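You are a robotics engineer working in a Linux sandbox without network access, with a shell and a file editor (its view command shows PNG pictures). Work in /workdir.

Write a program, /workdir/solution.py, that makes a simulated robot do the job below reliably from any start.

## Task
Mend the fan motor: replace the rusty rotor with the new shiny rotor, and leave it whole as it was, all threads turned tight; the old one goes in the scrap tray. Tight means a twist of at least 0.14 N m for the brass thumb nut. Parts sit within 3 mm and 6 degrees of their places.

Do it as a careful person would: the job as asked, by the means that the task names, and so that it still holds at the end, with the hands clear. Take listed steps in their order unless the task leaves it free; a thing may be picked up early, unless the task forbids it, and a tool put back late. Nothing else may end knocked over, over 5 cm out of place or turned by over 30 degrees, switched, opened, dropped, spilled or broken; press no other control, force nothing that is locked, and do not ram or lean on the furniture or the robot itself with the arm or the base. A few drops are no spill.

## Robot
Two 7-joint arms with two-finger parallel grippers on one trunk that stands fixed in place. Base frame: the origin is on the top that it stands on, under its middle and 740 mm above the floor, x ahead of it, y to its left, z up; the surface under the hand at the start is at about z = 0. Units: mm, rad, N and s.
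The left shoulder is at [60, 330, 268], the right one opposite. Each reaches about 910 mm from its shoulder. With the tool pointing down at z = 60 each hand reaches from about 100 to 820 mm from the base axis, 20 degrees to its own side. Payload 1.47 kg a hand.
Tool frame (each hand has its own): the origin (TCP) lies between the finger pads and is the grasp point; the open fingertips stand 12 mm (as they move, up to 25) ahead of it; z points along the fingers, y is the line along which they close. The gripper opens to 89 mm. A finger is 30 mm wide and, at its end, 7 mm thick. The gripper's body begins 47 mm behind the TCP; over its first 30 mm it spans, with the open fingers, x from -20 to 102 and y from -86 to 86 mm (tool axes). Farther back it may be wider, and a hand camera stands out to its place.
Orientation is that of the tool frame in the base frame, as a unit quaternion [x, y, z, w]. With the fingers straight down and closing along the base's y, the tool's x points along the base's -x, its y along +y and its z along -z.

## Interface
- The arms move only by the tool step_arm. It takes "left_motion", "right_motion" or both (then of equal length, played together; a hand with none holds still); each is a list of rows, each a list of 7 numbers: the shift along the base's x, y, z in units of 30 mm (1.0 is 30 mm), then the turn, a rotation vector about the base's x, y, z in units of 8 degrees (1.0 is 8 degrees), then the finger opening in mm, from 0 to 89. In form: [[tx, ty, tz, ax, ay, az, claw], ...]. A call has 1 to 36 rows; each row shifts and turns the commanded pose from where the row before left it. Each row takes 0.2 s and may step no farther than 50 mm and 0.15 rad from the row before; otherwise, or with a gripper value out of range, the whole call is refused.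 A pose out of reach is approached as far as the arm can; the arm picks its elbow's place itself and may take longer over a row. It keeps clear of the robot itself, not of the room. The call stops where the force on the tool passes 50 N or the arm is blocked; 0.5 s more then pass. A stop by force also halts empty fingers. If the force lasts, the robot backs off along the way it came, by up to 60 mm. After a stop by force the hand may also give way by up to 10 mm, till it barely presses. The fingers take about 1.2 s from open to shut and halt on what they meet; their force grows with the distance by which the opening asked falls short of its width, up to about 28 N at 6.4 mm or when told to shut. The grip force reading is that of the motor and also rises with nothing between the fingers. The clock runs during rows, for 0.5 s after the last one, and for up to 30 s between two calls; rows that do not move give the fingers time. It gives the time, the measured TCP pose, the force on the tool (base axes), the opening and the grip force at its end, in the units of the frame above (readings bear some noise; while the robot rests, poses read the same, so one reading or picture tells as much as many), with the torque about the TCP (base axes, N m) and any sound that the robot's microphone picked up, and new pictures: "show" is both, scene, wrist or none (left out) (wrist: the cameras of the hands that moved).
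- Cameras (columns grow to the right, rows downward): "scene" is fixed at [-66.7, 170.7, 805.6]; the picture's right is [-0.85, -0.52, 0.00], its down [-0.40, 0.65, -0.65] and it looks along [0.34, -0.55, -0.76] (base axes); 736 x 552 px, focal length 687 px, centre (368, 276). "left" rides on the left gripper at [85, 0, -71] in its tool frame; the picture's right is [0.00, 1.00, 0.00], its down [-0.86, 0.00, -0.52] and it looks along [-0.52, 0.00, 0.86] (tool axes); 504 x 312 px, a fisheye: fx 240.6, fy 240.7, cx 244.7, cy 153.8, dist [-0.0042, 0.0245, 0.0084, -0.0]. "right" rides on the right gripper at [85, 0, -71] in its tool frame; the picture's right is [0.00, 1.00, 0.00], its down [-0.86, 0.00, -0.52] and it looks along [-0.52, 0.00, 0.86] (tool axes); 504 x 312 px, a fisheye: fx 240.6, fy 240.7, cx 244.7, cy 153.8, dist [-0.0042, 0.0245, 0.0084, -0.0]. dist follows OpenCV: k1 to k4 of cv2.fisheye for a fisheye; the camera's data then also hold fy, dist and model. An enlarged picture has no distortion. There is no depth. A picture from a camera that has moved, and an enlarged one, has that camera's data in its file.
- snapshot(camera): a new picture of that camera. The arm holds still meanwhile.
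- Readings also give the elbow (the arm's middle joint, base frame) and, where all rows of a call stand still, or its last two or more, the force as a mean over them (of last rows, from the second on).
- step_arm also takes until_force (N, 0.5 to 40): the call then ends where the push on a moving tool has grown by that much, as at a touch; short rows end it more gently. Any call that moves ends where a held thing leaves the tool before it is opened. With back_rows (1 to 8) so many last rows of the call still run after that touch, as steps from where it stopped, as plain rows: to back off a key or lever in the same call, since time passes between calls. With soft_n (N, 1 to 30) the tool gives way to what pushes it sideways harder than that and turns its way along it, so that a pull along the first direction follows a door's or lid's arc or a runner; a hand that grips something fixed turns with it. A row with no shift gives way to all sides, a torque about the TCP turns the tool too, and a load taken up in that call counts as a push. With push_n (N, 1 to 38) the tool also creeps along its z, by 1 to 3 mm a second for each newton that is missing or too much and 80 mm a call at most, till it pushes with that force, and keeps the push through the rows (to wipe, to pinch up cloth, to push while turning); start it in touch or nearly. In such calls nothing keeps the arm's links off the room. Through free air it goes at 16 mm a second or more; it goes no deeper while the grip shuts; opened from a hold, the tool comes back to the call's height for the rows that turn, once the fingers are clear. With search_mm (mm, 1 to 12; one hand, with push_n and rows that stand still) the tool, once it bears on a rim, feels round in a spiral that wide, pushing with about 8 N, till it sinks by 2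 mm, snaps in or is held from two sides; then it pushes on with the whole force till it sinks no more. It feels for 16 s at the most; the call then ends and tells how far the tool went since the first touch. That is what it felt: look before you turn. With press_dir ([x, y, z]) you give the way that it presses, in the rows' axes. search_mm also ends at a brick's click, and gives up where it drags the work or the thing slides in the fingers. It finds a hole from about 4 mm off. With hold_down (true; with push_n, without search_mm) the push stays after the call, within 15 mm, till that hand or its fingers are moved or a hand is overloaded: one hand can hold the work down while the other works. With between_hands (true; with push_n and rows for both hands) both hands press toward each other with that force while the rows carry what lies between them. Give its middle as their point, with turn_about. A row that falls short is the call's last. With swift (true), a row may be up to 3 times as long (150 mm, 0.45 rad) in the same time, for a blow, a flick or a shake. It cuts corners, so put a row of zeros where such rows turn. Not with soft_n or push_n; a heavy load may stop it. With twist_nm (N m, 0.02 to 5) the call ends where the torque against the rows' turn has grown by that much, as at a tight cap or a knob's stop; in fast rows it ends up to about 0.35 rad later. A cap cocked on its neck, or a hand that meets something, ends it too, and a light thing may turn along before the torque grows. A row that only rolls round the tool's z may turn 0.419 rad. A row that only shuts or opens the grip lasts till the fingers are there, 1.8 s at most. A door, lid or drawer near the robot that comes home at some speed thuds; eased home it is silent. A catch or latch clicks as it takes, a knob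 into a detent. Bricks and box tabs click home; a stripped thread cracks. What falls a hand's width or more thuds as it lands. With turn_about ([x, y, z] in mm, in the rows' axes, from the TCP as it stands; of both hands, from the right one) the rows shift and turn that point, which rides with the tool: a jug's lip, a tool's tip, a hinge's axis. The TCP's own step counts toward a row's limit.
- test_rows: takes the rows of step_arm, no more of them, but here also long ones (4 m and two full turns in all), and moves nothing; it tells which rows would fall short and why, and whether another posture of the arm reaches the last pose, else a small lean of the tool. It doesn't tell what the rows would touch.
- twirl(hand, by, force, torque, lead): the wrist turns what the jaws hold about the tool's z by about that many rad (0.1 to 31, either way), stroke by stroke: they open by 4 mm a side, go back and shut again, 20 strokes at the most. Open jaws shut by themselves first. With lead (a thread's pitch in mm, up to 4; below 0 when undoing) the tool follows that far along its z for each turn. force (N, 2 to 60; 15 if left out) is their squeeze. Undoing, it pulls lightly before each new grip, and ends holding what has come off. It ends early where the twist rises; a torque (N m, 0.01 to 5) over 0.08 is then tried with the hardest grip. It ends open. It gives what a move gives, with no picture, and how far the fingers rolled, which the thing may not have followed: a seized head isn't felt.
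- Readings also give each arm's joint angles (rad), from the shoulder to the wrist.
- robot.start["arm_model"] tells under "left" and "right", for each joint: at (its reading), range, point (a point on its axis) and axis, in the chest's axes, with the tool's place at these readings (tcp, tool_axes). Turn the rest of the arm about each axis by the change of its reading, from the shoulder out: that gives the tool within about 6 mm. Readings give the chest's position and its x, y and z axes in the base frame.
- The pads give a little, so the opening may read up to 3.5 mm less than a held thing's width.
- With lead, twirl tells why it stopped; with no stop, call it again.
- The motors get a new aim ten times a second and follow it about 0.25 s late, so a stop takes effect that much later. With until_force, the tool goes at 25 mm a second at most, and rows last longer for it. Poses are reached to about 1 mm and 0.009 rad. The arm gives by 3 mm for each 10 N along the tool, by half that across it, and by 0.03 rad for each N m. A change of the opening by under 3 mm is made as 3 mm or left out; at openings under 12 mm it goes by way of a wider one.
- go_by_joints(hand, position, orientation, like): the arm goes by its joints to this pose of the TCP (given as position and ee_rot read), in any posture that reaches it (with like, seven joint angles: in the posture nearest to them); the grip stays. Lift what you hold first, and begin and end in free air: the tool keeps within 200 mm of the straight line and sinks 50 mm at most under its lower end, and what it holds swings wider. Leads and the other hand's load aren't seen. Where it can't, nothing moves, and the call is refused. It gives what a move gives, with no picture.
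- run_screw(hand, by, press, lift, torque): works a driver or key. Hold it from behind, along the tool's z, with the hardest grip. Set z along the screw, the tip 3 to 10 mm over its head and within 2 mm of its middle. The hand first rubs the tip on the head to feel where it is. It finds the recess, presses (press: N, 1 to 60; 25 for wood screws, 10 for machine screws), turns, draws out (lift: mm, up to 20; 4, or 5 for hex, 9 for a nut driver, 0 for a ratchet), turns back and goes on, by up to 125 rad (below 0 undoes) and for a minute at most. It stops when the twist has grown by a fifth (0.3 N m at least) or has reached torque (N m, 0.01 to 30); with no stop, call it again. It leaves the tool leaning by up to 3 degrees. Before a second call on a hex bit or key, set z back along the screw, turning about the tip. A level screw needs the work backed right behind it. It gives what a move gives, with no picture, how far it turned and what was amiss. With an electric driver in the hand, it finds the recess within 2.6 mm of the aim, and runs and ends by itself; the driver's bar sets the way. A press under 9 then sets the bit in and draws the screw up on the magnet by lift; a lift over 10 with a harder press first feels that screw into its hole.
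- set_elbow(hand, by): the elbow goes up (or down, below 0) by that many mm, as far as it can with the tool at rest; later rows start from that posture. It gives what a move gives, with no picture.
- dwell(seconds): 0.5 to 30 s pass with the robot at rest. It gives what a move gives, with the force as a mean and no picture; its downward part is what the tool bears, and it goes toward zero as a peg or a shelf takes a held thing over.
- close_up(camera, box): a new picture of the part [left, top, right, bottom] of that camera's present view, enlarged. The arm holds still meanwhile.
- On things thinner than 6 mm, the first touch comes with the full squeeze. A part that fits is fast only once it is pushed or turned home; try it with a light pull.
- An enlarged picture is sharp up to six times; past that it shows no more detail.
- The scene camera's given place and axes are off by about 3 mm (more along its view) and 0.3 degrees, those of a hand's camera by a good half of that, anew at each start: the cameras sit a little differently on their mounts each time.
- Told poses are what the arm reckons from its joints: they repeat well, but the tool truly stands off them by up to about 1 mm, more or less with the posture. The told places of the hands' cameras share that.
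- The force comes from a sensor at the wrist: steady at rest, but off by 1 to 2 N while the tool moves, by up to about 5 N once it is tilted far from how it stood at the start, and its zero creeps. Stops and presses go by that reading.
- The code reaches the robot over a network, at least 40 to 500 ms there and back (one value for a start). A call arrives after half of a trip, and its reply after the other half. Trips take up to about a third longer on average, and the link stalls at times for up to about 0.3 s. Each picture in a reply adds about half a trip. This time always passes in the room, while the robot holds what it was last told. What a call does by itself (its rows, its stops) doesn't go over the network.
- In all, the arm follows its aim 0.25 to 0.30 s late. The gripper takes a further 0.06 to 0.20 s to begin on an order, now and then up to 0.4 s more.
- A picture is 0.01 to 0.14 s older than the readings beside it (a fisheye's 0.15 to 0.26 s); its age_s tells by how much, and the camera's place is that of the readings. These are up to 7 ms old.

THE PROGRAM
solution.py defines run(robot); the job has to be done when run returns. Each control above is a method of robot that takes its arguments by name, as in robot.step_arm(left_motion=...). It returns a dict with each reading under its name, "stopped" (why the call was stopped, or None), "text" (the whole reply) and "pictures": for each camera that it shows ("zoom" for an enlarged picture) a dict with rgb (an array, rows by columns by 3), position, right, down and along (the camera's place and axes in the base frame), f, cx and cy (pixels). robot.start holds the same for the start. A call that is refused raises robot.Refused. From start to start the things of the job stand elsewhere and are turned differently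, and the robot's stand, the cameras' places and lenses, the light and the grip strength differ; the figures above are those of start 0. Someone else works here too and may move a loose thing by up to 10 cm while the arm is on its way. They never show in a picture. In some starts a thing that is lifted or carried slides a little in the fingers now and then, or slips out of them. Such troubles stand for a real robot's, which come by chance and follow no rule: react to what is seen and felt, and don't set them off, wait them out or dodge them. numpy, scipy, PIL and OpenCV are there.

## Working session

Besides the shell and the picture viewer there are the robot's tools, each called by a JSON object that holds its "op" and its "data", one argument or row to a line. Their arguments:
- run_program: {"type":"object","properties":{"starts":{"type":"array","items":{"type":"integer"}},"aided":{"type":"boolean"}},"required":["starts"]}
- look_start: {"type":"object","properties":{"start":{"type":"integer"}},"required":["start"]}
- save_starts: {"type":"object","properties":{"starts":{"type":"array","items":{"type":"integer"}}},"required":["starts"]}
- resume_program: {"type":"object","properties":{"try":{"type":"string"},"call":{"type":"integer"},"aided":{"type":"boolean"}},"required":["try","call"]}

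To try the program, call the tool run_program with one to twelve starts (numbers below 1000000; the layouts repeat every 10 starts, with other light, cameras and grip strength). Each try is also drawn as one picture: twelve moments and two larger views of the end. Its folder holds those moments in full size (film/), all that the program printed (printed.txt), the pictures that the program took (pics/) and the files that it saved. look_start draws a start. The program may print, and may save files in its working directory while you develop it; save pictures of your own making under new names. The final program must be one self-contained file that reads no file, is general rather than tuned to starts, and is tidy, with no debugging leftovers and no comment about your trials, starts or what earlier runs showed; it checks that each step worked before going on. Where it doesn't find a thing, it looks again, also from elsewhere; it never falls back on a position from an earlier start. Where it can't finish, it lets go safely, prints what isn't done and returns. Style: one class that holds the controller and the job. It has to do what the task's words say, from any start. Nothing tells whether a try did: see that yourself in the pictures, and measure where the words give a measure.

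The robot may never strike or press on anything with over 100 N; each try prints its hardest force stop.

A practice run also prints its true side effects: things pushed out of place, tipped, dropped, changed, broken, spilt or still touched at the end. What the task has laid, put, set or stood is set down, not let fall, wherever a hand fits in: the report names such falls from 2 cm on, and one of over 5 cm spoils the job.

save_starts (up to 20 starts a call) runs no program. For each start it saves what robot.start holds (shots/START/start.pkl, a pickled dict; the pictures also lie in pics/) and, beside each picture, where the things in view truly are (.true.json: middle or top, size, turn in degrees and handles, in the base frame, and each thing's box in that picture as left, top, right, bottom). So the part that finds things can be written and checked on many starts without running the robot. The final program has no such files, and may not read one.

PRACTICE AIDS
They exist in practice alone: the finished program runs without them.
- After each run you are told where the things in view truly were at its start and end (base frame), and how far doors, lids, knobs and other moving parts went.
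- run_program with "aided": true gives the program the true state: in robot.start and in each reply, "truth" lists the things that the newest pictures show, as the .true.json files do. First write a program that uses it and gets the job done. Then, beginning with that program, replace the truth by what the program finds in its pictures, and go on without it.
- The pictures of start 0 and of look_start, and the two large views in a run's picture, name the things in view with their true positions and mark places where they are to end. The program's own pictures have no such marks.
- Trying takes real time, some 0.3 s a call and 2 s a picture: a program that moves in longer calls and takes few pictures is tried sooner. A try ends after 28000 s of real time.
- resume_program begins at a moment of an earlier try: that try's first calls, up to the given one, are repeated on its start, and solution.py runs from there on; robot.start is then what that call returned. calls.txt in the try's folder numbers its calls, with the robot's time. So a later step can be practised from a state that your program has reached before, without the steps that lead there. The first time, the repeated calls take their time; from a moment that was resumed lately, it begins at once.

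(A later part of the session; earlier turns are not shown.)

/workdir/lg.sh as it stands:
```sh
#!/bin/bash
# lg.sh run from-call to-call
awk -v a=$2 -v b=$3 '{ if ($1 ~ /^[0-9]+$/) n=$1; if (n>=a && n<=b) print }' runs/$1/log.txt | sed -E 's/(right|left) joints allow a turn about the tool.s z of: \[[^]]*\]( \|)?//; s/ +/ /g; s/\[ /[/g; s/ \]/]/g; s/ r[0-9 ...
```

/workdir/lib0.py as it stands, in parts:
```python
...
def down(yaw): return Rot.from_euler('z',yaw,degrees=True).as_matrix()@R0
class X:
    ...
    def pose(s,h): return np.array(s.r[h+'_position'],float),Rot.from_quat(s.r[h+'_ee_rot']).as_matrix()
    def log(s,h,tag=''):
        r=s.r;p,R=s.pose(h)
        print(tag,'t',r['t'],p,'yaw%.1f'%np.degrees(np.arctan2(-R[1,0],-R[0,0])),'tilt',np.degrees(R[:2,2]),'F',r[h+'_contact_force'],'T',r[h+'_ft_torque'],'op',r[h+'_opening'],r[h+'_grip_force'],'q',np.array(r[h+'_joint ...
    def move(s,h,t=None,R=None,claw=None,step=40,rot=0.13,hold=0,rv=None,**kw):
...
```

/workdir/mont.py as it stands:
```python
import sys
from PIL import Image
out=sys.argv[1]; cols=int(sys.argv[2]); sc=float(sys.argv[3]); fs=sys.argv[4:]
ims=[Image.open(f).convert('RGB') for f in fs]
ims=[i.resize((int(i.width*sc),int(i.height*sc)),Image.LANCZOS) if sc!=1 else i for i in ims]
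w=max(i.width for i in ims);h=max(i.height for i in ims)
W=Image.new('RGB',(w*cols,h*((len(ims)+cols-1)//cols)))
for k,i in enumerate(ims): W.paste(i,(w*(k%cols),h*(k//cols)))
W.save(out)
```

```bash
cd /workdir && ./lg.sh 012_start30 222 345 'test|close_up|T (fan|motor|shiny|nylon)' 190 | cut -c1-175
```

```text
 222 step1 t384.3 [166.7 -34.4 77.5] yaw70.4/tilt0.3 F [-0.1 0.4 -0.6] T [-0.08 -0.01 -0.02] op 23.2 28.4 q3 0.08 {'until_force': 9} 
== put_in_motor cover 60
== visit_motor
 223 step6 t386.2 [166.4 -34.6 279.5] yaw70.4/tilt0.3 F [0.2 0.1 -0.2] T [-0.02 0.04 -0.03] op 23.2 28.2 q3 0.04 
 224 go_b t388.1 [206.2 -288.1 279.8] yaw16.1/tilt0.0 F [0.1 0.4 -0.7] T [-0.08 0.02 -0.02] op 23.2 27.7 q3 0.01 
 -> fit arr42 [205.88 -288.17 0.] yaw88.2/tilt0.0 => ([205.52 -289.52 0.] yaw88.4/tilt0.0 0.71)
== check_in_hand
 -> fit arr100 [206.06 -288.14 224.7] yaw89.0/tilt0.3 => ([207.26 -287.77 224.7] yaw88.8/tilt0.3 0.63)
 -> check_in_hand => ([207.26 -287.77 224.7] yaw88.8/tilt0.3 0.63)
== lower_into [207.86 -288.46 90.] yaw88.4/tilt0.0 60 15.69
 227 step1 t389.5 [207.5 -288.6 275.1] yaw15.4/tilt0.1 F [0.3 0. -0.5] T [-0.01 0.05 -0.02] op 23.2 28.3 q3 0.00 
 228 step2 t390.6 [208.2 -288.1 210.3] yaw15.5/tilt0.1 F [0.1 0.4 -0.8] T [-0.08 0.02 -0.02] op 23.2 27.8 q3 0.01 
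 229 step1 t391.5 [208.2 -288.2 210.2] yaw15.5/tilt0.1 F [0.1 0.2 -0.8] T [-0.04 0.02 -0.02] op 23.2 28.1 q3 0.01 
 230 step1 t392.4 [208.2 -288.2 210.2] yaw15.5/tilt0.1 F [0.3 0.2 -0.6] T [-0.05 0.05 -0.02] op 23.2 27.9 q3 0.01 
 231 step17 t396.8 [207.9 -288.5 145.2] yaw15.5/tilt0.1 F [0.1 -0.1 0.4] T [0.02 0.04 -0.01] op 23.2 28.1 q3 0.01 {'until_force': 4} stopped in row 17 (right hand): the force 
 -> lower_into => 0.10
== release
 232 step2 t398.3 [207.9 -288.5 145.2] yaw15.5/tilt0.1 F [0.1 0.3 0.4] T [-0.07 0.02 -0.02] op 39.6 0.2 q3 0.01 
 233 step3 t399.6 [208. -288.4 200.8] yaw15.5/tilt0.2 F [0.4 0.2 0.2] T [-0.04 0.06 -0.02] op 39.6 0.2 q3 0.01 
== sight cover 4
 -> search arr100 [207.65 -288.55 90.1] 4 => ([207.65 -287.75 90.1] yaw88.4/tilt0.0 0.70)
 -> fit arr100 [207.65 -287.75 90.1] yaw88.4/tilt0.0 => ([207.58 -288.25 90.1] yaw88.5/tilt0.0 0.67)
 -> sight => True
== pick_up second nut
 235 step3 t401.1 [207.6 -288.9 279.3] yaw15.5/tilt0.2 F [0.2 0.2 0.] T [-0.05 0.03 -0.03] op 39.6 0.0 q3 0.01 
 236 go_b t403.8 [231.2 -3.7 279.9] yaw62.3/tilt0.2 F [0.4 0.2 0.3] T [-0.04 0.05 -0.03] op 39.6 0.1 q3 0.04 
== sight second nut 12
 -> search arr42 [230.82 -3.02 10.] 12 => ([231.62 -3.02 10.] yaw-96.8/tilt0.0 1.00)
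 -> fit arr42 [231.62 -3.02 10.] yaw-96.8/tilt0.0 => ([231.57 -3.37 10.] yaw-96.8/tilt0.0 0.90)
 -> sight => True
 238 step2 t405.1 [231.1 -3.8 279.6] yaw32.5/tilt0.2 F [0.2 0.4 0.4] T [-0.07 0.03 -0.02] op 31.7 0.1 q3 0.12 
 239 step2 t407.0 [231.8 -2. 204.9] yaw32.3/tilt0.3 F [0.1 0.2 0.3] T [-0.05 0.01 -0.02] op 31.7 0.0 q3 0.13 
 240 step4 t408.5 [230.9 -3.4 65.5] yaw32.3/tilt0.3 F [0.1 0.2 0.4] T [-0.05 0.03 0.] op 31.7 0.1 q3 0.17 
== sight second nut 5
 -> search arr42 [231.57 -3.37 10.] 5 => ([232.37 -1.77 10.] yaw-96.8/tilt0.0 1.00)
 -> fit arr42 [232.37 -1.77 10.] yaw-96.8/tilt0.0 => ([232.68 -1.73 10.] yaw-96.8/tilt0.0 0.81)
 -> sight => True
== close_on second nut
 242 step1 t409.6 [232.8 -2.6 65.6] yaw32.3/tilt0.4 F [0. 0.3 0.3] T [-0.06 0. -0.02] op 31.7 0.1 q3 0.17 
 243 step1 t411.4 [232.9 -1.2 38.1] yaw32.3/tilt0.4 F [0. 0.4 0.5] T [-0.07 0.01 -0.01] op 31.7 0.0 q3 0.17 {'until_force': 4} 
 244 step1 t412.3 [232.8 -1.4 38.1] yaw32.3/tilt0.3 F [0.1 0.3 0.3] T [-0.07 0.02 -0.02] op 31.7 0.1 q3 0.17 
 245 step1 t413.2 [232.8 -1.4 38.1] yaw32.3/tilt0.3 F [-0.2 0.4 0.4] T [-0.08 -0.02 -0.02] op 31.7 0.1 q3 0.17 
 246 step1 t414.1 [232.8 -1.4 38.] yaw32.3/tilt0.4 F [0.4 0.2 0.2] T [-0.05 0.07 -0.02] op 31.7 0.0 q3 0.17 
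 247 step2 t415.8 [232.8 -1.6 37.9] yaw32.3/tilt0.4 F [0.3 0.3 0.4] T [-0.08 0.05 -0.02] op 22.0 28.2 q3 0.17 
 T brass thumb nut (192,46,18,-110,0) (232,-2,18,-122,0)
 -> close_on => True
 248 step1 t416.9 [232.2 -1.9 49.3] yaw32.3/tilt0.4 F [0. 0.5 0.] T [-0.09 0. -0.02] op 22.0 28.4 q3 0.17 {'until_force': 9} 
 T brass thumb nut (192,46,18,-110,0) (232,-2,29,-122,0)
== screw_on second nut
== visit_motor
 249 step7 t419.0 [232.4 -2.4 280.2] yaw32.3/tilt0.4 F [0.3 0.6 0.] T [-0.11 0.05 -0.02] op 22.0 27.9 q3 0.12 
 T brass thumb nut (192,46,18,-110,0) (232,-3,260,-122,0)
 250 go_b t420.9 [205.6 -289.4 279.3] yaw15.3/tilt0.3 F [0.4 0.6 -0.3] T [-0.11 0.07 -0.02] op 22.0 27.6 q3 0.00 
 T brass thumb nut (192,46,18,-110,0) (205,-289,259,-138,0)
 -> fit arr42 [205.52 -289.52 0.] yaw88.4/tilt0.0 => ([205.26 -289.12 0.] yaw88.3/tilt0.0 0.74)
== check_in_hand
 -> fit arr42 [205.51 -289.3 251.4] yaw-113.7/tilt0.6 => ([205.87 -288.65 251.41] yaw-113.7/tilt0.6 0.69)
 -> check_in_hand => ([205.87 -288.65 251.41] yaw-113.7/tilt0.6 0.69)
== stroke_range second nut
 T brass thumb nut (192,46,18,-110,0) (206,-289,259,-138,0)
 -> stroke_range => 140
== lower_into [206.27 -335.51 115.] yaw88.3/tilt0.0 10 137.84
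 254 step6 t423.6 [205.8 -289.6 279.8] yaw138.1/tilt0.1 F [0.3 0.3 -0.1] T [-0.06 0.04 -0.01] op 22.0 27.8 q3 -0.35 
 T brass thumb nut (192,46,18,-110,0) (206,-290,260,-16,0)
 255 step2 t424.6 [205.8 -335.1 274.9] yaw137.9/tilt0.1 F [0.1 0.7 -0.4] T [-0.11 0.03 -0.01] op 22.0 28.2 q3 -0.41 
 T brass thumb nut (192,46,18,-110,0) (206,-335,255,-16,0)
 256 step3 t426.1 [206.4 -335.2 158.1] yaw137.9/tilt0.2 F [0.2 0.3 0.] T [-0.07 0.03 -0.02] op 22.0 28.1 q3 -0.68 
 T brass thumb nut (192,46,18,-110,0) (207,-335,138,-16,0)
 257 step1 t427.0 [206.4 -335.3 158.3] yaw137.9/tilt0.2 F [0.3 0.4 -0.1] T [-0.07 0.05 -0.01] op 22.0 28.2 q3 -0.68 
 258 step1 t427.9 [207.1 -336. 157.3] yaw137.9/tilt0.4 F [-0.1 0.3 -0.2] T [-0.06 -0.01 -0.02] op 22.0 27.8 q3 -0.69 
 T brass thumb nut (192,46,18,-110,0) (208,-336,137,-16,1)
 259 step5 t429.2 [206.2 -335.9 151.4] yaw137.9/tilt0.4 F [-0.2 0. 0.2] T [-0.11 0.07 -0.02] op 22.0 28.2 q3 -0.70 {'until_force': 4} stopped in row 4 (right hand): the force 
 T brass thumb nut (192,46,18,-110,0) (207,-336,131,-16,1)
 -> lower_into => 8.50
 260 step15 t432.9 [205.6 -336.3 148.6] yaw-142.8/tilt0.5 F [-3.2 -1.5 -0.1] T [-0.13 0.09 -0.01] op 22.0 27.8 q3 0.35 {'twist_nm': 0.12} 
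 T brass thumb nut (192,46,18,-110,0) (206,-336,129,63,1)
 261 step14 t436.8 [206.3 -335.8 150.5] yaw138.2/tilt0.5 F [0.2 0.3 0.1] T [-0.05 0.04 -0.02] op 29.5 0.1 q3 -0.71 
 T brass thumb nut (192,46,18,-110,0) (206,-337,127,61,0)
 262 step15 t441.1 [205.4 -336.3 150.3] yaw-142.3/tilt0.5 F [-3.3 -2.1 4.1] T [-0.2 0.19 0.01] op 21.2 27.4 q3 0.34 {'twist_nm': 0.12} 
 T brass thumb nut (192,46,18,-110,0) (206,-337,127,141,0)
 263 step14 t445.2 [206.8 -336.2 149.8] yaw137.9/tilt0.6 F [0.2 0.7 0.1] T [-0.11 0.04 -0.02] op 30.4 0.0 q3 -0.72 
 264 step15 t449.3 [205.7 -336.2 149.3] yaw-142.2/tilt0.6 F [-3.6 -2.3 3.8] T [-0.09 0.21 0.] op 22.0 27.5 q3 0.34 {'twist_nm': 0.12} 
 T brass thumb nut (192,46,18,-110,0) (206,-337,126,-138,0)
 265 step14 t453.4 [206.4 -335.8 149.] yaw138.1/tilt0.2 F [0.1 0.6 -0.2] T [-0.1 0.03 -0.01] op 30.1 0.1 q3 -0.72 
 266 step15 t457.5 [205.6 -336.4 148.8] yaw-142.1/tilt0.5 F [-4.4 -2.6 6.1] T [-0.18 0.24 0.01] op 22.0 28.2 q3 0.34 {'twist_nm': 0.12} 
 T brass thumb nut (192,46,18,-110,0) (206,-337,125,-58,0)
 267 step14 t461.6 [206.8 -335.9 148.3] yaw138.1/tilt0.1 F [0.3 0.6 0.2] T [-0.1 0.06 -0.01] op 30.1 0.1 q3 -0.71 
 268 step15 t466.1 [205.8 -336.3 147.6] yaw-142.3/tilt0.6 F [-4.5 -1.4 3.9] T [-0.15 0.08 0.] op 21.2 28.1 q3 0.34 {'twist_nm': 0.12} 
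 T brass thumb nut (192,46,18,-110,0) (206,-337,125,22,0)
 269 step14 t470.4 [206.5 -335.8 148.] yaw137.9/tilt0.5 F [0.3 1.2 0.3] T [-0.18 0.05 -0.02] op 30.4 0.1 q3 -0.72 
 270 step15 t474.9 [205.8 -336.4 147.2] yaw-142.2/tilt0.6 F [-4.9 -1.1 3.8] T [-0.19 0.07 0.01] op 22.0 28.2 q3 0.34 {'twist_nm': 0.12} 
 T brass thumb nut (192,46,18,-110,0) (206,-337,124,104,0)
 271 step14 t479.0 [206.5 -335.8 147.] yaw138.1/tilt0.1 F [0.2 0.9 0.1] T [-0.15 0.04 -0.01] op 30.1 0.1 q3 -0.72 
 272 step15 t483.1 [205.5 -336.4 146.2] yaw-142.4/tilt0.4 F [-4.7 -0.8 4.] T [-0.18 0.2 0.01] op 22.0 27.7 q3 0.34 {'twist_nm': 0.12} 
 T brass thumb nut (192,46,18,-110,0) (206,-337,124,-177,0)
 273 step14 t487.4 [206.7 -336. 146.4] yaw137.9/tilt0.4 F [0.2 0.6 0.1] T [-0.1 0.04 -0.01] op 30.1 0.0 q3 -0.72 
 274 step15 t492.3 [205.6 -336.6 145.5] yaw-141.9/tilt0.4 F [-3.9 -1. 3.4] T [-0.15 0.21 0.01] op 21.2 27.8 q3 0.33 {'twist_nm': 0.12} 
 T brass thumb nut (192,46,18,-110,0) (206,-337,123,-97,0)
 275 step14 t496.4 [206.8 -336. 145.9] yaw138.2/tilt0.4 F [0. 0.9 0.2] T [-0.14 0.01 0.] op 30.4 0.0 q3 -0.73 
 276 step15 t500.7 [205.5 -336.2 144.8] yaw-76.2/tilt0.2 F [0.4 1.2 0.1] T [-0.09 0.1 -0.14] op 21.2 28.4 q3 0.04 {'twist_nm': 0.12} stopped in row 12 (right hand): the torque
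 T brass thumb nut (192,46,18,-110,0) (206,-337,123,58,0)
== tighten second nut
 277 step8 t503.2 [205.3 -336.1 144.8] yaw42.8/tilt0.4 F [0.3 0.8 0.2] T [-0.12 0.05 -0.01] op 30.4 0.1 q3 -0.46 
 278 step1 t504.1 [206.2 -335.8 142.7] yaw42.5/tilt0.3 F [0.2 1. 0.1] T [-0.15 0.04 0.] op 30.4 0.0 q3 -0.46 
 279 step1 t504.9 [206.9 -335. 143.6] yaw42.5/tilt0.2 F [-0.1 0.8 0.1] T [-0.13 0. 0.] op 30.4 0.0 q3 -0.46 
 280 step1 t505.8 [206. -335.6 142.8] yaw42.5/tilt0.2 F [0.1 0.7 0.1] T [-0.1 0.02 -0.01] op 30.4 0.2 q3 -0.46 
 281 step2 t507.3 [206.4 -336. 142.8] yaw42.5/tilt0.1 F [1. -0.6 0.5] T [-0.29 -0.07 0.08] op 21.2 27.9 q3 -0.46 
 282 step1 t508.2 [206.4 -336. 142.7] yaw38.8/tilt0.1 F [-0.1 1.1 0.2] T [-0.22 -0.12 0.14] op 21.2 28.3 q3 -0.45 {'twist_nm': 0.35} 
 T brass thumb nut (192,46,18,-110,0) (206,-337,123,54,0)
 283 step1 t509.1 [206.4 -336. 142.7] yaw34.6/tilt0.1 F [0.1 0.6 0.3] T [-0.25 -0.08 0.15] op 21.2 27.8 q3 -0.43 {'twist_nm': 0.35} 
 T brass thumb nut (192,46,18,-110,0) (206,-337,123,50,0)
 284 step1 t510.0 [206.5 -336.1 142.7] yaw31.1/tilt0.1 F [0.2 0.6 0.2] T [-0.18 -0.04 0.21] op 21.2 27.8 q3 -0.41 {'twist_nm': 0.35} 
 T brass thumb nut (192,46,18,-110,0) (206,-337,123,47,0)
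 285 step1 t510.9 [206.5 -336. 142.7] yaw26.8/tilt0.3 F [2.9 -2.7 -0.2] T [-0.19 0. 0.22] op 21.2 27.9 q3 -0.39 {'twist_nm': 0.35} 
 T brass thumb nut (192,46,18,-110,0) (206,-337,123,43,0)
 286 step1 t511.8 [206.4 -336.4 142.6] yaw23.0/tilt0.1 F [2.4 -2.4 0.] T [-0.22 0. 0.27] op 21.6 28.2 q3 -0.38 {'twist_nm': 0.35} 
 T brass thumb nut (192,46,18,-110,0) (206,-337,123,41,0)
 287 step1 t512.6 [206.5 -336.3 142.5] yaw19.3/tilt0.3 F [2.5 -2.6 0.2] T [-0.25 0. 0.3] op 21.6 28.2 q3 -0.36 {'twist_nm': 0.35} 
 T brass thumb nut (192,46,18,-110,0) (206,-337,123,39,0)
 288 step1 t513.5 [206.7 -336.3 142.2] yaw14.8/tilt0.3 F [2.9 -2.6 0.1] T [-0.16 0. 0.24] op 21.6 27.8 q3 -0.34 {'twist_nm': 0.35} 
 T brass thumb nut (192,46,18,-110,0) (206,-337,123,38,0)
 289 step1 t514.4 [206.7 -336.3 141.9] yaw10.9/tilt0.3 F [3.8 -3.3 -0.1] T [-0.19 -0.04 0.25] op 22.0 28.1 q3 -0.33 {'twist_nm': 0.35} 
 290 step1 t515.3 [206.6 -336.4 141.6] yaw6.8/tilt0.4 F [4. -3.2 0.3] T [-0.14 0.01 0.18] op 22.0 27.8 q3 -0.31 {'twist_nm': 0.35} 
 291 step1 t516.2 [206.3 -336.5 141.5] yaw2.6/tilt0.3 F [3.2 -3.4 0.1] T [-0.13 -0.02 0.13] op 22.0 28.4 q3 -0.30 {'twist_nm': 0.35} 
 292 step1 t517.3 [205.9 -336.6 141.3] yaw-1.6/tilt0.5 F [3.1 -1.8 -0.2] T [-0.23 0. 0.07] op 21.6 28.3 q3 -0.28 {'twist_nm': 0.35} 
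 293 step1 t518.2 [206.3 -336.6 141.3] yaw-5.3/tilt0.4 F [2.8 -3.7 0.] T [-0.2 -0.03 0.11] op 21.2 27.5 q3 -0.26 {'twist_nm': 0.35} 
 294 step2 t520.2 [206.3 -336.6 141.3] yaw-5.3/tilt0.3 F [0.3 0.9 0.1] T [-0.13 0.05 -0.01] op 32.4 0.1 q3 -0.27 
 T brass thumb nut (192,46,18,-110,0) (206,-337,122,38,0)
 295 step2 t521.3 [205.1 -335.4 181.2] yaw-5.3/tilt0.5 F [0.3 0.6 0.] T [-0.1 0.06 -0.01] op 32.4 0.0 q3 -0.21 
== sight second nut 4
 -> search arr42 [206.27 -335.51 115.] 4 => ([205.47 -336.31 115.] yaw88.3/tilt0.0 1.00)
 -> fit arr42 [205.47 -336.31 115.] yaw88.3/tilt0.0 => ([206.23 -336.6 115.] yaw88.3/tilt0.0 0.81)
 -> sight => True
== pick_up first nut
 297 step3 t522.9 [204.9 -335.3 280.5] yaw-5.3/tilt0.5 F [0. 0.7 -0.1] T [-0.11 -0.01 -0.01] op 32.4 0.0 q3 -0.15 
 298 go_b t525.7 [191.8 44.6 279.9] yaw70.6/tilt0.1 F [0.4 0.7 -0.1] T [-0.11 0.07 -0.01] op 32.4 0.1 q3 -0.02 
== sight first nut 12
 -> search arr42 [191.7 45.47 10.] 12 => ([191.7 44.67 10.] yaw-91.9/tilt0.0 1.00)
 -> fit arr42 [191.7 44.67 10.] yaw-91.9/tilt0.0 => ([191.64 44.75 10.] yaw-91.9/tilt0.0 0.88)
 -> sight => True
 300 step2 t527.8 [191.7 46.7 205.6] yaw70.6/tilt0.1 F [0.2 0.8 0.3] T [-0.12 0.03 0.] op 32.4 0.0 q3 -0.01 
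 301 step4 t529.3 [191.7 43.9 65.] yaw70.6/tilt0.1 F [0.2 0.7 0.2] T [-0.11 0.03 0.] op 32.4 0.0 q3 0.01 
== sight first nut 5
 -> search arr42 [191.64 44.75 10.] 5 => ([191.64 45.55 10.] yaw-91.9/tilt0.0 1.00)
 -> fit arr42 [191.64 45.55 10.] yaw-91.9/tilt0.0 => ([191.96 46.08 10.] yaw-91.9/tilt0.0 0.81)
 -> sight => True
== close_on first nut
 303 step1 t530.4 [191.6 46.2 65.2] yaw70.6/tilt0.1 F [0.4 0.8 -0.1] T [-0.12 0.07 -0.01] op 32.4 0.0 q3 0.01 
 304 step1 t532.2 [192. 46.2 38.4] yaw70.6/tilt0.1 F [0.1 0.8 0.5] T [-0.13 0.02 0.] op 32.4 0.0 q3 0.02 {'until_force': 4} 
 305 step1 t533.1 [192. 46.1 38.2] yaw70.6/tilt0.1 F [0.2 1.1 0.3] T [-0.17 0.04 0.] op 32.4 0.0 q3 0.02 
 306 step2 t534.8 [192. 46. 38.2] yaw70.7/tilt0.5 F [0. 1. 0.4] T [-0.13 0.03 0.] op 22.0 27.5 q3 0.02 
 -> close_on => True
 307 step1 t536.0 [192.1 45.4 49.7] yaw70.7/tilt0.5 F [0.2 0.9 -0.5] T [-0.14 0.03 0.] op 22.0 27.3 q3 0.02 {'until_force': 9} 
 T brass thumb nut (192,46,29,-110,0) (206,-337,122,38,0)
== screw_on first nut
== visit_motor
 308 step7 t538.9 [192.7 45.7 279.1] yaw70.7/tilt0.3 F [0. 1.1 -0.3] T [-0.17 0.01 -0.02] op 22.0 28.0 q3 -0.01 
 T brass thumb nut (192,46,258,-110,0) (206,-337,122,38,0)
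 309 go_b t541.0 [205. -288.9 279.5] yaw15.7/tilt0.3 F [0.3 0.8 -0.2] T [-0.12 0.05 0.] op 22.0 28.1 q3 0.00 
 T brass thumb nut (205,-289,259,-165,1) (206,-337,122,38,0)
 -> fit arr42 [205.26 -289.12 0.] yaw88.3/tilt0.0 => ([205.7 -288.81 0.] yaw88.5/tilt0.0 0.74)
== check_in_hand
 -> fit arr42 [204.77 -288.89 251.3] yaw-146.9/tilt0.6 => ([205.51 -288.37 251.29] yaw-146.9/tilt0.6 0.62)
 -> check_in_hand => ([205.51 -288.37 251.29] yaw-146.9/tilt0.6 0.62)
== stroke_range first nut
 -> stroke_range => 140
== lower_into [210.79 -239.36 115.] yaw88.5/tilt0.0 10 171.01
 313 step7 t543.8 [205.3 -289.4 279.2] yaw171.1/tilt0.3 F [0.3 0.9 -0.1] T [-0.13 0.05 0.] op 22.0 28.0 q3 -0.42 
 T brass thumb nut (206,-289,259,-9,1) (206,-337,122,38,0)
 314 step2 t545.6 [211.1 -239.9 276.] yaw170.9/tilt0.3 F [0.1 0.7 -0.1] T [-0.11 0.02 -0.01] op 22.0 28.4 q3 -0.41 
 T brass thumb nut (212,-240,256,-9,1) (206,-337,122,38,0)
 315 step3 t547.0 [210. -238.5 158.] yaw170.9/tilt0.2 F [0.6 1.2 -0.5] T [-0.16 0.08 -0.01] op 22.0 27.7 q3 -0.62 
 T brass thumb nut (211,-238,138,-9,1) (206,-337,122,38,0)
 316 step1 t547.9 [211. -239.6 158.1] yaw170.9/tilt0.2 F [0.4 0.8 -0.6] T [-0.12 0.07 -0.01] op 22.0 28.3 q3 -0.62 
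 T brass thumb nut (212,-239,138,-9,1) (206,-337,122,38,0)
 317 step1 t548.8 [211.1 -239.6 158.1] yaw170.9/tilt0.4 F [0.2 1.2 -0.1] T [-0.17 0.03 -0.01] op 22.0 27.8 q3 -0.63 
 318 step5 t550.2 [210.8 -239.2 152.8] yaw170.9/tilt0.4 F [0.1 0.4 0.9] T [-0.13 0.03 0.] op 22.0 28.4 q3 -0.64 {'until_force': 4} stopped in row 4 (right hand): the force on 
 T brass thumb nut (212,-239,133,-9,1) (206,-337,122,38,0)
 -> lower_into => 9.60
 319 step15 t553.9 [211.1 -238.4 153.] yaw-109.0/tilt0.4 F [1. 0.1 4.9] T [-0.14 0.03 -0.01] op 22.0 27.6 q3 0.45 {'twist_nm': 0.12} 
 T brass thumb nut (212,-238,133,71,0) (206,-337,122,38,0)
 320 step14 t558.0 [211.3 -239.2 151.8] yaw171.4/tilt0.1 F [0.2 1. -0.3] T [-0.14 0.05 -0.01] op 30.1 0.0 q3 -0.65 heard: thud
 T brass thumb nut (249,-150,11,-111,90) (206,-337,122,38,0)
 321 step15 t562.2 [210.3 -239.2 150.] yaw-109.0/tilt0.3 F [0.3 0.9 0.] T [-0.13 0.05 0.] op 0.0 22.8 q3 0.46 {'twist_nm': 0.12} 
 322 step14 t566.3 [210.8 -239.3 151.4] yaw171.3/tilt0.4 F [0.4 1.1 0.1] T [-0.16 0.07 -0.01] op 30.1 0.0 q3 -0.65 
 323 step15 t570.6 [210.6 -239.2 149.1] yaw-109.0/tilt0.3 F [0.2 1.3 0.2] T [-0.19 0.03 -0.01] op 0.0 22.2 q3 0.45 {'twist_nm': 0.12} 
 324 step14 t574.7 [210.6 -238.5 150.5] yaw171.5/tilt0.4 F [0.4 0.8 -0.1] T [-0.12 0.06 -0.01] op 30.1 0.0 q3 -0.66 
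 325 step15 t579.0 [210.5 -238.9 149.2] yaw-109.1/tilt0.3 F [0.5 1. 0.4] T [-0.16 0.07 -0.01] op 0.0 23.0 q3 0.45 {'twist_nm': 0.12} 
 326 step14 t583.1 [211. -239.3 149.5] yaw171.5/tilt0.4 F [0.4 0.8 0.5] T [-0.13 0.07 -0.01] op 30.1 0.0 q3 -0.67 
 327 step15 t587.8 [210.6 -238.6 149.2] yaw-109.2/tilt0.6 F [0. 0. 4.5] T [-0.13 0.07 -0.01] op 0.0 22.3 q3 0.44 {'twist_nm': 0.12} 
 328 step14 t592.3 [210.3 -238.8 148.7] yaw171.3/tilt0.3 F [0.4 1.3 0.3] T [-0.19 0.07 -0.01] op 30.1 0.0 q3 -0.66 
 329 step15 t596.8 [210.8 -239.3 149.1] yaw-109.4/tilt0.4 F [-1.9 -0.7 8.6] T [-0.18 0.14 -0.02] op 0.0 22.5 q3 0.44 {'twist_nm': 0.12} 
 330 step14 t601.9 [211.1 -239.1 148.3] yaw171.3/tilt0.4 F [0.3 1.3 0.4] T [-0.2 0.06 -0.01] op 30.1 0.0 q3 -0.66 
 331 step15 t606.8 [211.2 -239.2 149.1] yaw-109.2/tilt0.1 F [-2.4 -1.3 9.9] T [-0.22 0.1 0.] op 0.0 22.8 q3 0.43 {'twist_nm': 0.12} 
 332 step14 t611.7 [210.7 -239.1 147.2] yaw171.2/tilt0.5 F [0. 0.9 0.7] T [-0.13 0.01 -0.01] op 30.1 0.0 q3 -0.66 
 333 step15 t614.4 [211.5 -239.5 149.1] yaw117.7/tilt0.6 F [-0.4 0.8 1.5] T [-0.14 0.06 -0.01] op 0.0 22.7 q3 -0.49 {'twist_nm': 0.12} stopped in row 5 (right hand): the held 
== tighten first nut
 334 step4 t616.5 [211.7 -238.9 148.7] yaw75.8/tilt0.4 F [0.3 1. 0.3] T [-0.16 0.04 -0.01] op 30.1 0.0 q3 -0.32 
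 335 step1 t617.3 [210.2 -239.8 143.4] yaw76.0/tilt0.5 F [0.1 0.9 0.4] T [-0.14 0.02 0.] op 30.1 0.1 q3 -0.33 
 336 step1 t618.3 [211.1 -239.3 143.4] yaw76.0/tilt0.5 F [0.1 1. 0.3] T [-0.15 0.02 0.] op 30.1 0.0 q3 -0.33 
 337 step1 t619.1 [211.1 -239.4 142.3] yaw76.0/tilt0.5 F [0.4 0.7 0.1] T [-0.11 0.06 0.] op 30.1 0.0 q3 -0.33 
 338 step2 t620.9 [209.2 -238.8 141.7] yaw76.0/tilt0.3 F [-5.8 3.1 1.7] T [-0.1 0.19 -0.02] op 4.3 26.5 q3 -0.33 
 339 step1 t621.7 [209.3 -239.1 141.7] yaw71.9/tilt0.5 F [-2.1 2.4 0.3] T [-0.08 0.12 -0.02] op 4.3 26.9 q3 -0.31 {'twist_nm': 0.35} 
 340 step1 t622.6 [209.4 -239.1 141.7] yaw68.0/tilt0.4 F [-3.4 3.5 0.2] T [-0.11 0.12 0.01] op 4.3 26.7 q3 -0.29 {'twist_nm': 0.35} 
 341 step1 t623.5 [209.5 -239.3 141.7] yaw64.0/tilt0.3 F [-2.8 1.7 0.6] T [-0.1 0.06 0.03] op 4.3 27.1 q3 -0.28 {'twist_nm': 0.35} 
 342 step1 t624.4 [209.6 -239.4 141.8] yaw59.9/tilt0.3 F [-4. 2.4 0.5] T [-0.1 0.07 0.03] op 4.3 26.5 q3 -0.26 {'twist_nm': 0.35} 
 343 step1 t625.3 [209.6 -239.5 141.8] yaw55.8/tilt0.3 F [-2.6 1.7 0.4] T [-0.09 0.11 -0.01] op 4.3 26.8 q3 -0.24 {'twist_nm': 0.35} 
 344 step1 t626.2 [209.7 -239.5 141.8] yaw52.0/tilt0.3 F [-3.5 2.3 0.4] T [-0.01 0.15 -0.01] op 4.3 26.6 q3 -0.22 {'twist_nm': 0.35} 
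 345 step1 t627.2 [209.8 -239.5 141.8] yaw47.8/tilt0.3 F [-2.9 2.3 0.2] T [-0.09 0.12 -0.01] op 4.3 26.7 q3 -0.20 {'twist_nm': 0.35} 
```

```bash
cd /workdir && ls runs/012_start30/pics | grep png | tr '\n' ' ' | cut -c1-1500; nproc; free -g | head -2; grep -E "close_up|snapshot" runs/012_start30/log.txt | tr '\n' ';' | sed 's/  */ /g' | cut -c1-2500
```

```text
000_left.png 000_right.png 000_scene.png 004_left.png 005_right.png 007_zoom.png 010_zoom.png 012_zoom.png 016_zoom.png 017_zoom.png 023_zoom.png 027_zoom.png 063_zoom.png 071_zoom.png 075_zoom.png 117_zoom.png 126_zoom.png 128_zoom.png 139_zoom.png 147_zoom.png 149_zoom.png 160_zoom.png 168_zoom.png 180_zoom.png 192_zoom.png 195_zoom.png 198_zoom.png 208_zoom.png 209_zoom.png 218_zoom.png 221_zoom.png 224_zoom.png 235_zoom.png 236_zoom.png 247_zoom.png 250_zoom.png 261_zoom.png 262_zoom.png 270_zoom.png 273_zoom.png 278_zoom.png 288_zoom.png 289_zoom.png 337_zoom.png 340_zoom.png 343_zoom.png 352_zoom.png 353_zoom.png 398_zoom.png 401_zoom.png 
2
               total        used        free      shared  buff/cache   available
Mem:               3           0           3           0           0           3
 3 snapshot ; 4 snapshot ; 6 close_up [157, 39, 333, 216]; 8 close_up [156, 38, 333, 215]; 10 close_up [157, 39, 333, 215]; 13 close_up [147, 0, 347, 200]; 14 close_up [149, 0, 344, 195]; 20 close_up [176, 12, 316, 152]; 23 close_up [206, 131, 290, 215]; 49 close_up [146, 0, 346, 200]; 56 close_up [177, 12, 317, 152]; 59 close_up [206, 131, 290, 215]; 93 close_up [146, 0, 346, 200]; 101 close_up [177, 12, 317, 152]; 103 close_up [152, 52, 343, 243]; 113 close_up [146, 0, 347, 200]; 120 close_up [176, 12, 316, 152]; 122 close_up [205, 100, 289, 184]; 132 close_up [146, 0, 346, 200]; 139 close_up [176, 11, 316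, 151]; 150 close_up [159, 0, 332, 173]; 161 close_up [173, 9, 320, 156]; 163 close_up [204, 51, 288, 135]; 166 close_up [203, 85, 291, 173]; 176 close_up [177, 11, 317, 151]; 177 close_up [195, 108, 300, 212]; 185 close_up [204, 87, 291, 174]; 188 close_up [206, 43, 290, 127]; 191 close_up [207, 140, 291, 224]; 201 close_up [176, 12, 316, 152]; 202 close_up [206, 171, 290, 255]; 212 close_up [189, 30, 305, 146]; 215 close_up [135, 56, 359, 281]; 225 close_up [176, 11, 316, 151]; 226 close_up [122, 60, 374, 312]; 234 close_up [152, 52, 343, 242]; 237 close_up [203, 43, 287, 127]; 241 close_up [204, 137, 293, 226]; 251 close_up [177, 11, 317, 151]; 252 close_up [201, 169, 295, 263]; 296 close_up [206, 128, 290, 212]; 299 close_up [204, 43, 288, 127]; 302 close_up [202, 137, 292, 226]; 310 close_up [177, 10, 317, 151]; 311 close_up [201, 169, 295, 263]; 353 close_up [205, 132, 289, 216]; 356 close_up [177, 11, 316, 151];
```

```bash
cd /workdir && P=runs/012_start30/pics && python mont.py tmp/m.png 3 1 $P/027_zoom.png $P/128_zoom.png $P/273_zoom.png $P/288_zoom.png $P/289_zoom.png $P/398_zoom.png
```

```text
(no output)
```

View /workdir/tmp/m.png

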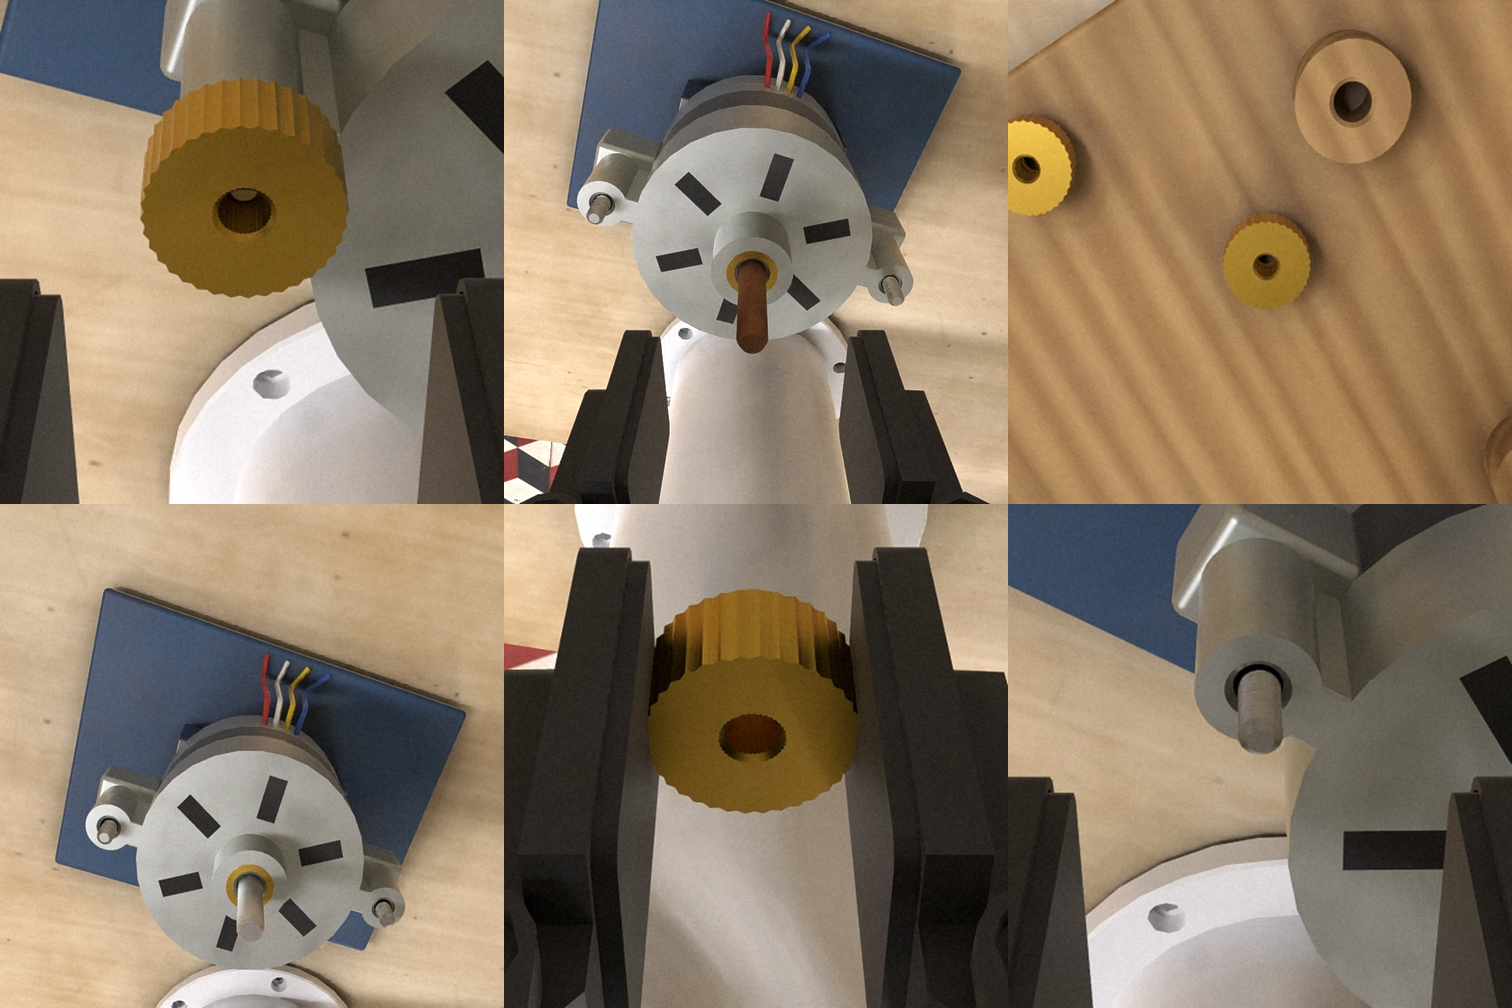

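```bash
cd /workdir && grep -nE "54[5-9]\.|55[0-4]\." runs/012_start30/calls.txt | cut -c1-220; head -5 runs/012_start30/calls.txt | cut -c1-200; cat lib0.py | head -60; ls runs/012_start30; cat runs/012_start30/printed.txt | head
```

```text
314:314 545.6 s step_arm
315:315 547.0 s step_arm
316:316 547.9 s step_arm
317:317 548.8 s step_arm
318:318 550.2 s step_arm
319:319 553.9 s step_arm
1 3.5 s go_by_joints
2 7.4 s go_by_joints
3 7.5 s snapshot
4 7.8 s snapshot
5 10.9 s go_by_joints
import numpy as np, pickle
from scipy.spatial.transform import Rotation as Rot
np.set_printoptions(precision=2,suppress=True,linewidth=200)
R0=np.diag([-1.,1,-1])
def down(yaw): return Rot.from_euler('z',yaw,degrees=True).as_matrix()@R0
class X:
    def __init__(s,robot):
        s.robot=robot; s.r=robot.start; s.claw={h:round(s.r[h+'_opening']) for h in('left','right')}
    def pose(s,h): return np.array(s.r[h+'_position'],float),Rot.from_quat(s.r[h+'_ee_rot']).as_matrix()
    def log(s,h,tag=''):
        r=s.r;p,R=s.pose(h)
        print(tag,'t',r['t'],p,'yaw%.1f'%np.degrees(np.arctan2(-R[1,0],-R[0,0])),'tilt',np.degrees(R[:2,2]),'F',r[h+'_contact_force'],'T',r[h+'_ft_torque'],'op',r[h+'_opening'],r[h+'_grip_force'],'q',np.array(r[h+'_joint angles']),r['stopped'] or '')
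    def move(s,h,t=None,R=None,claw=None,step=40,rot=0.13,hold=0,rv=None,**kw):
        p,Rc=s.pose(h)
        t=p if t is None else np.array(t,float); R=Rc if R is None else R
        if claw is not None: s.claw[h]=claw
        rv=Rot.from_matrix(R@Rc.T).as_rotvec() if rv is None else np.array(rv,float)
        n=int(max(1,np.ceil(np.linalg.norm(t-p)/step),np.ceil(np.linalg.norm(rv)/rot)))
        rows=[[float(v) for v in list((t-p)/30/n)+list(np.degrees(rv)/8/n)+[s.claw[h]]]]*n+[[0,0,0,0,0,0,s.claw[h]]]*hold
        for i in range(0,len(rows),36):
            s.r=s.robot.step_arm(**{h+'_motion':rows[i:i+36]},**kw)
            if s.r['stopped']: break
        return s.r
    def gbj(s,h,t,R,like=None):
        kw={} if like is None else {'like':list(map(float,like))}
        s.r=s.robot.go_by_joints(hand=h,position=list(map(float,t)),orientation=list(map(float,Rot.from_matrix(R).as_quat())),**kw)
        return s.r
    def snap(s,c): return s.robot.snapshot(camera=c)['pictures'][c]
    def zoom(s,c,box): return s.robot.close_up(camera=c,box=[int(b) for b in box])['pictures']['zoom']
    def truth(s,name): return [t for t in s.robot.start['truth'] if t['name']==name and 'centre' in t]
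def project(c,P):
    d=np.asarray(P,float)-c['position']; x,y,z=d@c['right'],d@c['down'],d@c['along']
    if c.get('model')=='fisheye':
        r=np.hypot(x,y); th=np.arctan2(r,z); k=c['dist']; td=th*(1+k[0]*th**2+k[1]*th**4+k[2]*th**6+k[3]*th**8)
        return np.stack([c['cx']+c['f']*td*x/r,c['cy']+c['fy']*td*y/r],-1)
    return np.stack([c['cx']+c['f']*x/z,c['cy']+c['f']*y/z],-1)
def boxat(c,P,w):
    u,v=project(c,P); H,W=c['rgb'].shape[:2]; h=w*H/W
    u=np.clip(u,w/2,W-w/2); v=np.clip(v,h/2,H-h/2)
    return [u-w/2,v-h/2,u+w/2,v+h/2]
from scipy.optimize import least_squares
def fk(m,q,chest):
    R=np.eye(3);t=np.zeros(3)
    for a,p,q0,qi in zip(m['axis'],m['point'],m['at'],q):
        a=np.array(a);p=np.array(p)
        Ri=Rot.from_rotvec(a/np.linalg.norm(a)*(qi-q0)).as_matrix()
        t=t+R@(p-Ri@p);R=R@Ri
    return R@m['tcp']+t+chest, R@np.array(m['tool_axes']).T
def planar(start,h,P,R):
    m=start['arm_model'][h];ch=np.array(start['chest position']);b=np.array(m['point'][0])
    sg=m['axis'][0][2]
    az=np.arctan2(P[1]-b[1],P[0]-b[0]); yaw=np.arctan2(-R[1,0],-R[0,0])
    q7=(az+np.pi-yaw+np.pi)%(2*np.pi)-np.pi
    q0=np.array([sg*az,-.3,0,2.2,0,1.3,sg*q7])
    def res(q):
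        p,Rq=fk(m,q,ch)
        return np.r_[(p-P)/100,Rot.from_matrix(Rq@R.T).as_rotvec(),.01*q[2]]
    lo,hi=np.array(m['range']).T
    r=least_squares(res,np.clip(q0,lo+.03,hi-.03),bounds=(lo+.02,hi-.02))
    return r.x,np.abs(r.fun[:6]).max()
calls.txt
film
film.png
log.txt
pics
printed.txt
solution.py
the first nut is not tight
calls 356 t 637.4 real 901
```

```bash
cd /workdir && cat > tmp/e1.py <<'EOF'

def run(robot):
    x=X(robot); h='right'; x.claw[h]=0
    p,R=x.pose(h); R=down(170.9+180); x.log(h,'start')
    def pic():
        robot.close_up(camera=h,box=[124,62,374,312])
    pic()
    x.move(h,[p[0],p[1],170]); pic()
    x.move(h,[p[0],p[1],185]); pic()
    x.move(h,[p[0],p[1],158])
    def touch(a,b):
        x.move(h,[a,b,156]); q=x.pose(h)[0]
        x.move(h,[a,b,141],step=4,until_force=3); r=x.r
        print('aim',a,b,'hover',q,'end',x.pose(h)[0],'F',r[h+'_contact_force'],[ (t['centre'],t.get('tilt')) for t in r.get('truth',[]) if t['name'] in('brass thumb nut','fan motor body') and 'centre' in t][:3])
    def up():
        q=x.pose(h)[0]; x.move(h,[q[0],q[1],157])
    for a,b in ((211,-239.5),(210,-240),(209,-240.5),(208,-241),(207,-241.5),(206,-242),(208.5,-238.5),(208.5,-239.5),(208.5,-241.5),(208.5,-242.5),(208.5,-243.5)):
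        touch(a,b); up()
    for a,b in ((211,-239.5),(206,-243),(208.5,-237.5),(208.5,-240.7)):
        touch(a,b)
        x.r=robot.step_arm(right_motion=[[0,0,0,0,0,0,0]]*2,push_n=5,search_mm=5)
        x.log(h,'search'); print('   ',[l for l in x.r['text'].split('\n') if not l.startswith(('left_','right_','chest','t:','truth','stops so'))and 'joints allow' not in l][:3])
        print('   ',[ (t['centre'],t.get('tilt')) for t in x.r.get('truth',[]) if t['name'] in('brass thumb nut','fan motor body') and 'centre' in t][:3])
        up()
EOF
cat lib0.py tmp/e1.py > solution.py
```

```text
(no output)
```

{"op": "resume_program", "data": {
  "try": "012_start30",
  "call": 317,
  "aided": true
}}

```text
start 30: the program ran to its end; ended at 620 s after 55 calls; force stops 0; side effects: fm nut is still touched; picture: runs/013_start30/film.png
truly, at the start (base frame, mm): fan motor body middle [207.0, -288.0, 63.0], turned -92.0 degrees; shiny rotor middle [272.0, -86.0, 75.0], turned -88.0 degrees; motor end cover middle [207.0, -288.0, 111.0], turned -92.0 degrees; brass thumb nut middle [209.0, -241.0, 122.0], turned -92.0 degrees; brass thumb nut middle [206.0, -336.0, 122.0], turned -92.0 degrees; rusty rotor middle [207.0, -288.0, 103.0], turned -92.0 degrees; scrap tray top [231.0, -563.0, 4.0], turned -109.0 degrees; fan motor leaflet middle [473.0, -287.0, 133.0], turned -84.0 degrees; blue work t-shirt middle [464.0, 145.0, 43.0], its own corners (two of the hem, then the upper outer ends) [[587.0, 86.0, 2.0], [471.0, 148.0, 1.0], [486.0, 278.0, 1.0], [481.0, 35.0, 1.0]], the middle of its top edge [345.0, 170.0, 4.0], 14% lying open; scrap tray middle [231.0, -563.0, 16.0], turned -109.0 degrees; motor parts rest middle [215.0, -34.0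, 15.0], turned -88.0 degrees
truly, at the end (base frame, mm): fan motor body middle [204.0, -287.0, 63.0], turned -89.0 degrees; shiny rotor middle [204.0, -287.0, 103.0], turned -117.0 degrees; motor end cover middle [204.0, -286.0, 111.0], turned -89.0 degrees; brass thumb nut middle [212.0, -242.0, 137.0], turned -9.0 degrees; brass thumb nut middle [205.0, -335.0, 122.0], turned 40.0 degrees; rusty rotor middle [236.0, -544.0, 26.0], turned 161.0 degrees; scrap tray top [231.0, -563.0, 4.0], turned -109.0 degrees; motor parts rest middle [215.0, -34.0, 15.0], turned -88.0 degrees; fan motor leaflet middle [473.0, -287.0, 133.0], turned -84.0 degrees; scrap tray middle [231.0, -563.0, 16.0], turned -109.0 degrees; blue work t-shirt middle [464.0, 145.0, 43.0], its own corners (two of the hem, then the upper outer ends) [[587.0, 86.0, 2.0], [471.0, 148.0, 1.0], [486.0, 278.0, 1.0], [481.0, 35.0, 1.0]], the middle of its top edge [345.0, 170.0, 4.0], 14% lying open
8, -5.2]', 'stopped in row 2 (right hand): it sank and bears again, or is held from two sides; the commanded pose is now the measured one']
    [([206.0, -287.0, 63.0], 0), ([215.0, -237.0, 127.0], 3), ([205.0, -335.0, 122.0], 0)]
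aim 206 -243 hover [ 206.  -242.7  156.3] end [ 207.  -242.8  152.4] F [0.2, 0.9, 0.8] [([206.0, -287.0, 63.0], 0), ([208.0, -243.0, 132.0], 3), ([205.0, -335.0, 122.0], 0)]
search t 601.0 [ 205.2 -239.9  147.6] yaw-8.8 tilt [-0.2   0.36] F [0.8, 1.0, 1.4] T [-0.12, 0.03, -0.01] op 22.0 27.8 q [ 1.16 -1.39 -0.61  3.04 -0.6   1.47 -1.88] stopped in row 2 (right hand): it sank and bears again, or is held from two sides; the commanded pose is now the measured one
    ['the right tool went since the first touch: [-1.3, 3.3, -5.3]', 'stopped in row 2 (right hand): it sank and bears again, or is held from two sides; the commanded pose is now the measured one']
    [([206.0, -287.0, 63.0], 0), ([206.0, -239.0, 127.0], 0), ([205.0, -335.0, 122.0], 0)]
aim 208.5 -237.5 hover [ 209.  -237.3  156. ] end [ 209.2 -237.4  152.2] F [0.5, 0.8, 0.2] [([204.0, -287.0, 63.0], 0), ([210.0, -237.0, 132.0], 2), ([205.0, -335.0, 122.0], 0)]
search t 608.8 [ 211.5 -236.8  147.2] yaw-8.8 tilt [-0.18  0.59] F [0.8, 1.3, 1.2] T [-0.17, 0.04, -0.01] op 22.0 28.3 q [ 1.17 -1.35 -0.62  3.02 -0.61  1.44 -1.89] stopped in row 2 (right hand): it sank and bears again, or is held from two sides; the commanded pose is now the measured one
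    ['the right tool went since the first touch: [2.1, 0.0, -5.2]', 'stopped in row 2 (right hand): it sank and bears again, or is held from two sides; the commanded pose is now the measured one']
    [([204.0, -287.0, 63.0], 0), ([212.0, -236.0, 127.0], 3), ([205.0, -335.0, 122.0], 0)]
aim 208.5 -240.7 hover [ 208.5 -240.2  156.2] end [ 209.8 -240.8  152.2] F [0.4, 0.9, 0.2] [([204.0, -287.0, 63.0], 0), ([210.0, -240.0, 132.0], 4), ([205.0, -335.0, 122.0], 0)]
search t 619.2 [ 211.6 -242.6  146.5] yaw-8.9 tilt [-0.17  0.7 ] F [0.8, 0.8, 0.9] T [-0.18, 0.01, -0.01] op 22.0 27.8 q [ 1.13 -1.37 -0.62  3.03 -0.61  1.45 -1.92] stopped in row 2 (right hand): it sank and bears again, or is held from two sides; the commanded pose is now the measured one
    ['the right tool went since the first touch: [2.4, -2.0, -5.4]', 'stopped in row 2 (right hand): it sank and bears again, or is held from two sides; the commanded pose is now the measured one']
    [([204.0, -287.0, 63.0], 0), ([212.0, -242.0, 127.0], 5), ([205.0, -335.0, 122.0], 0)]
```

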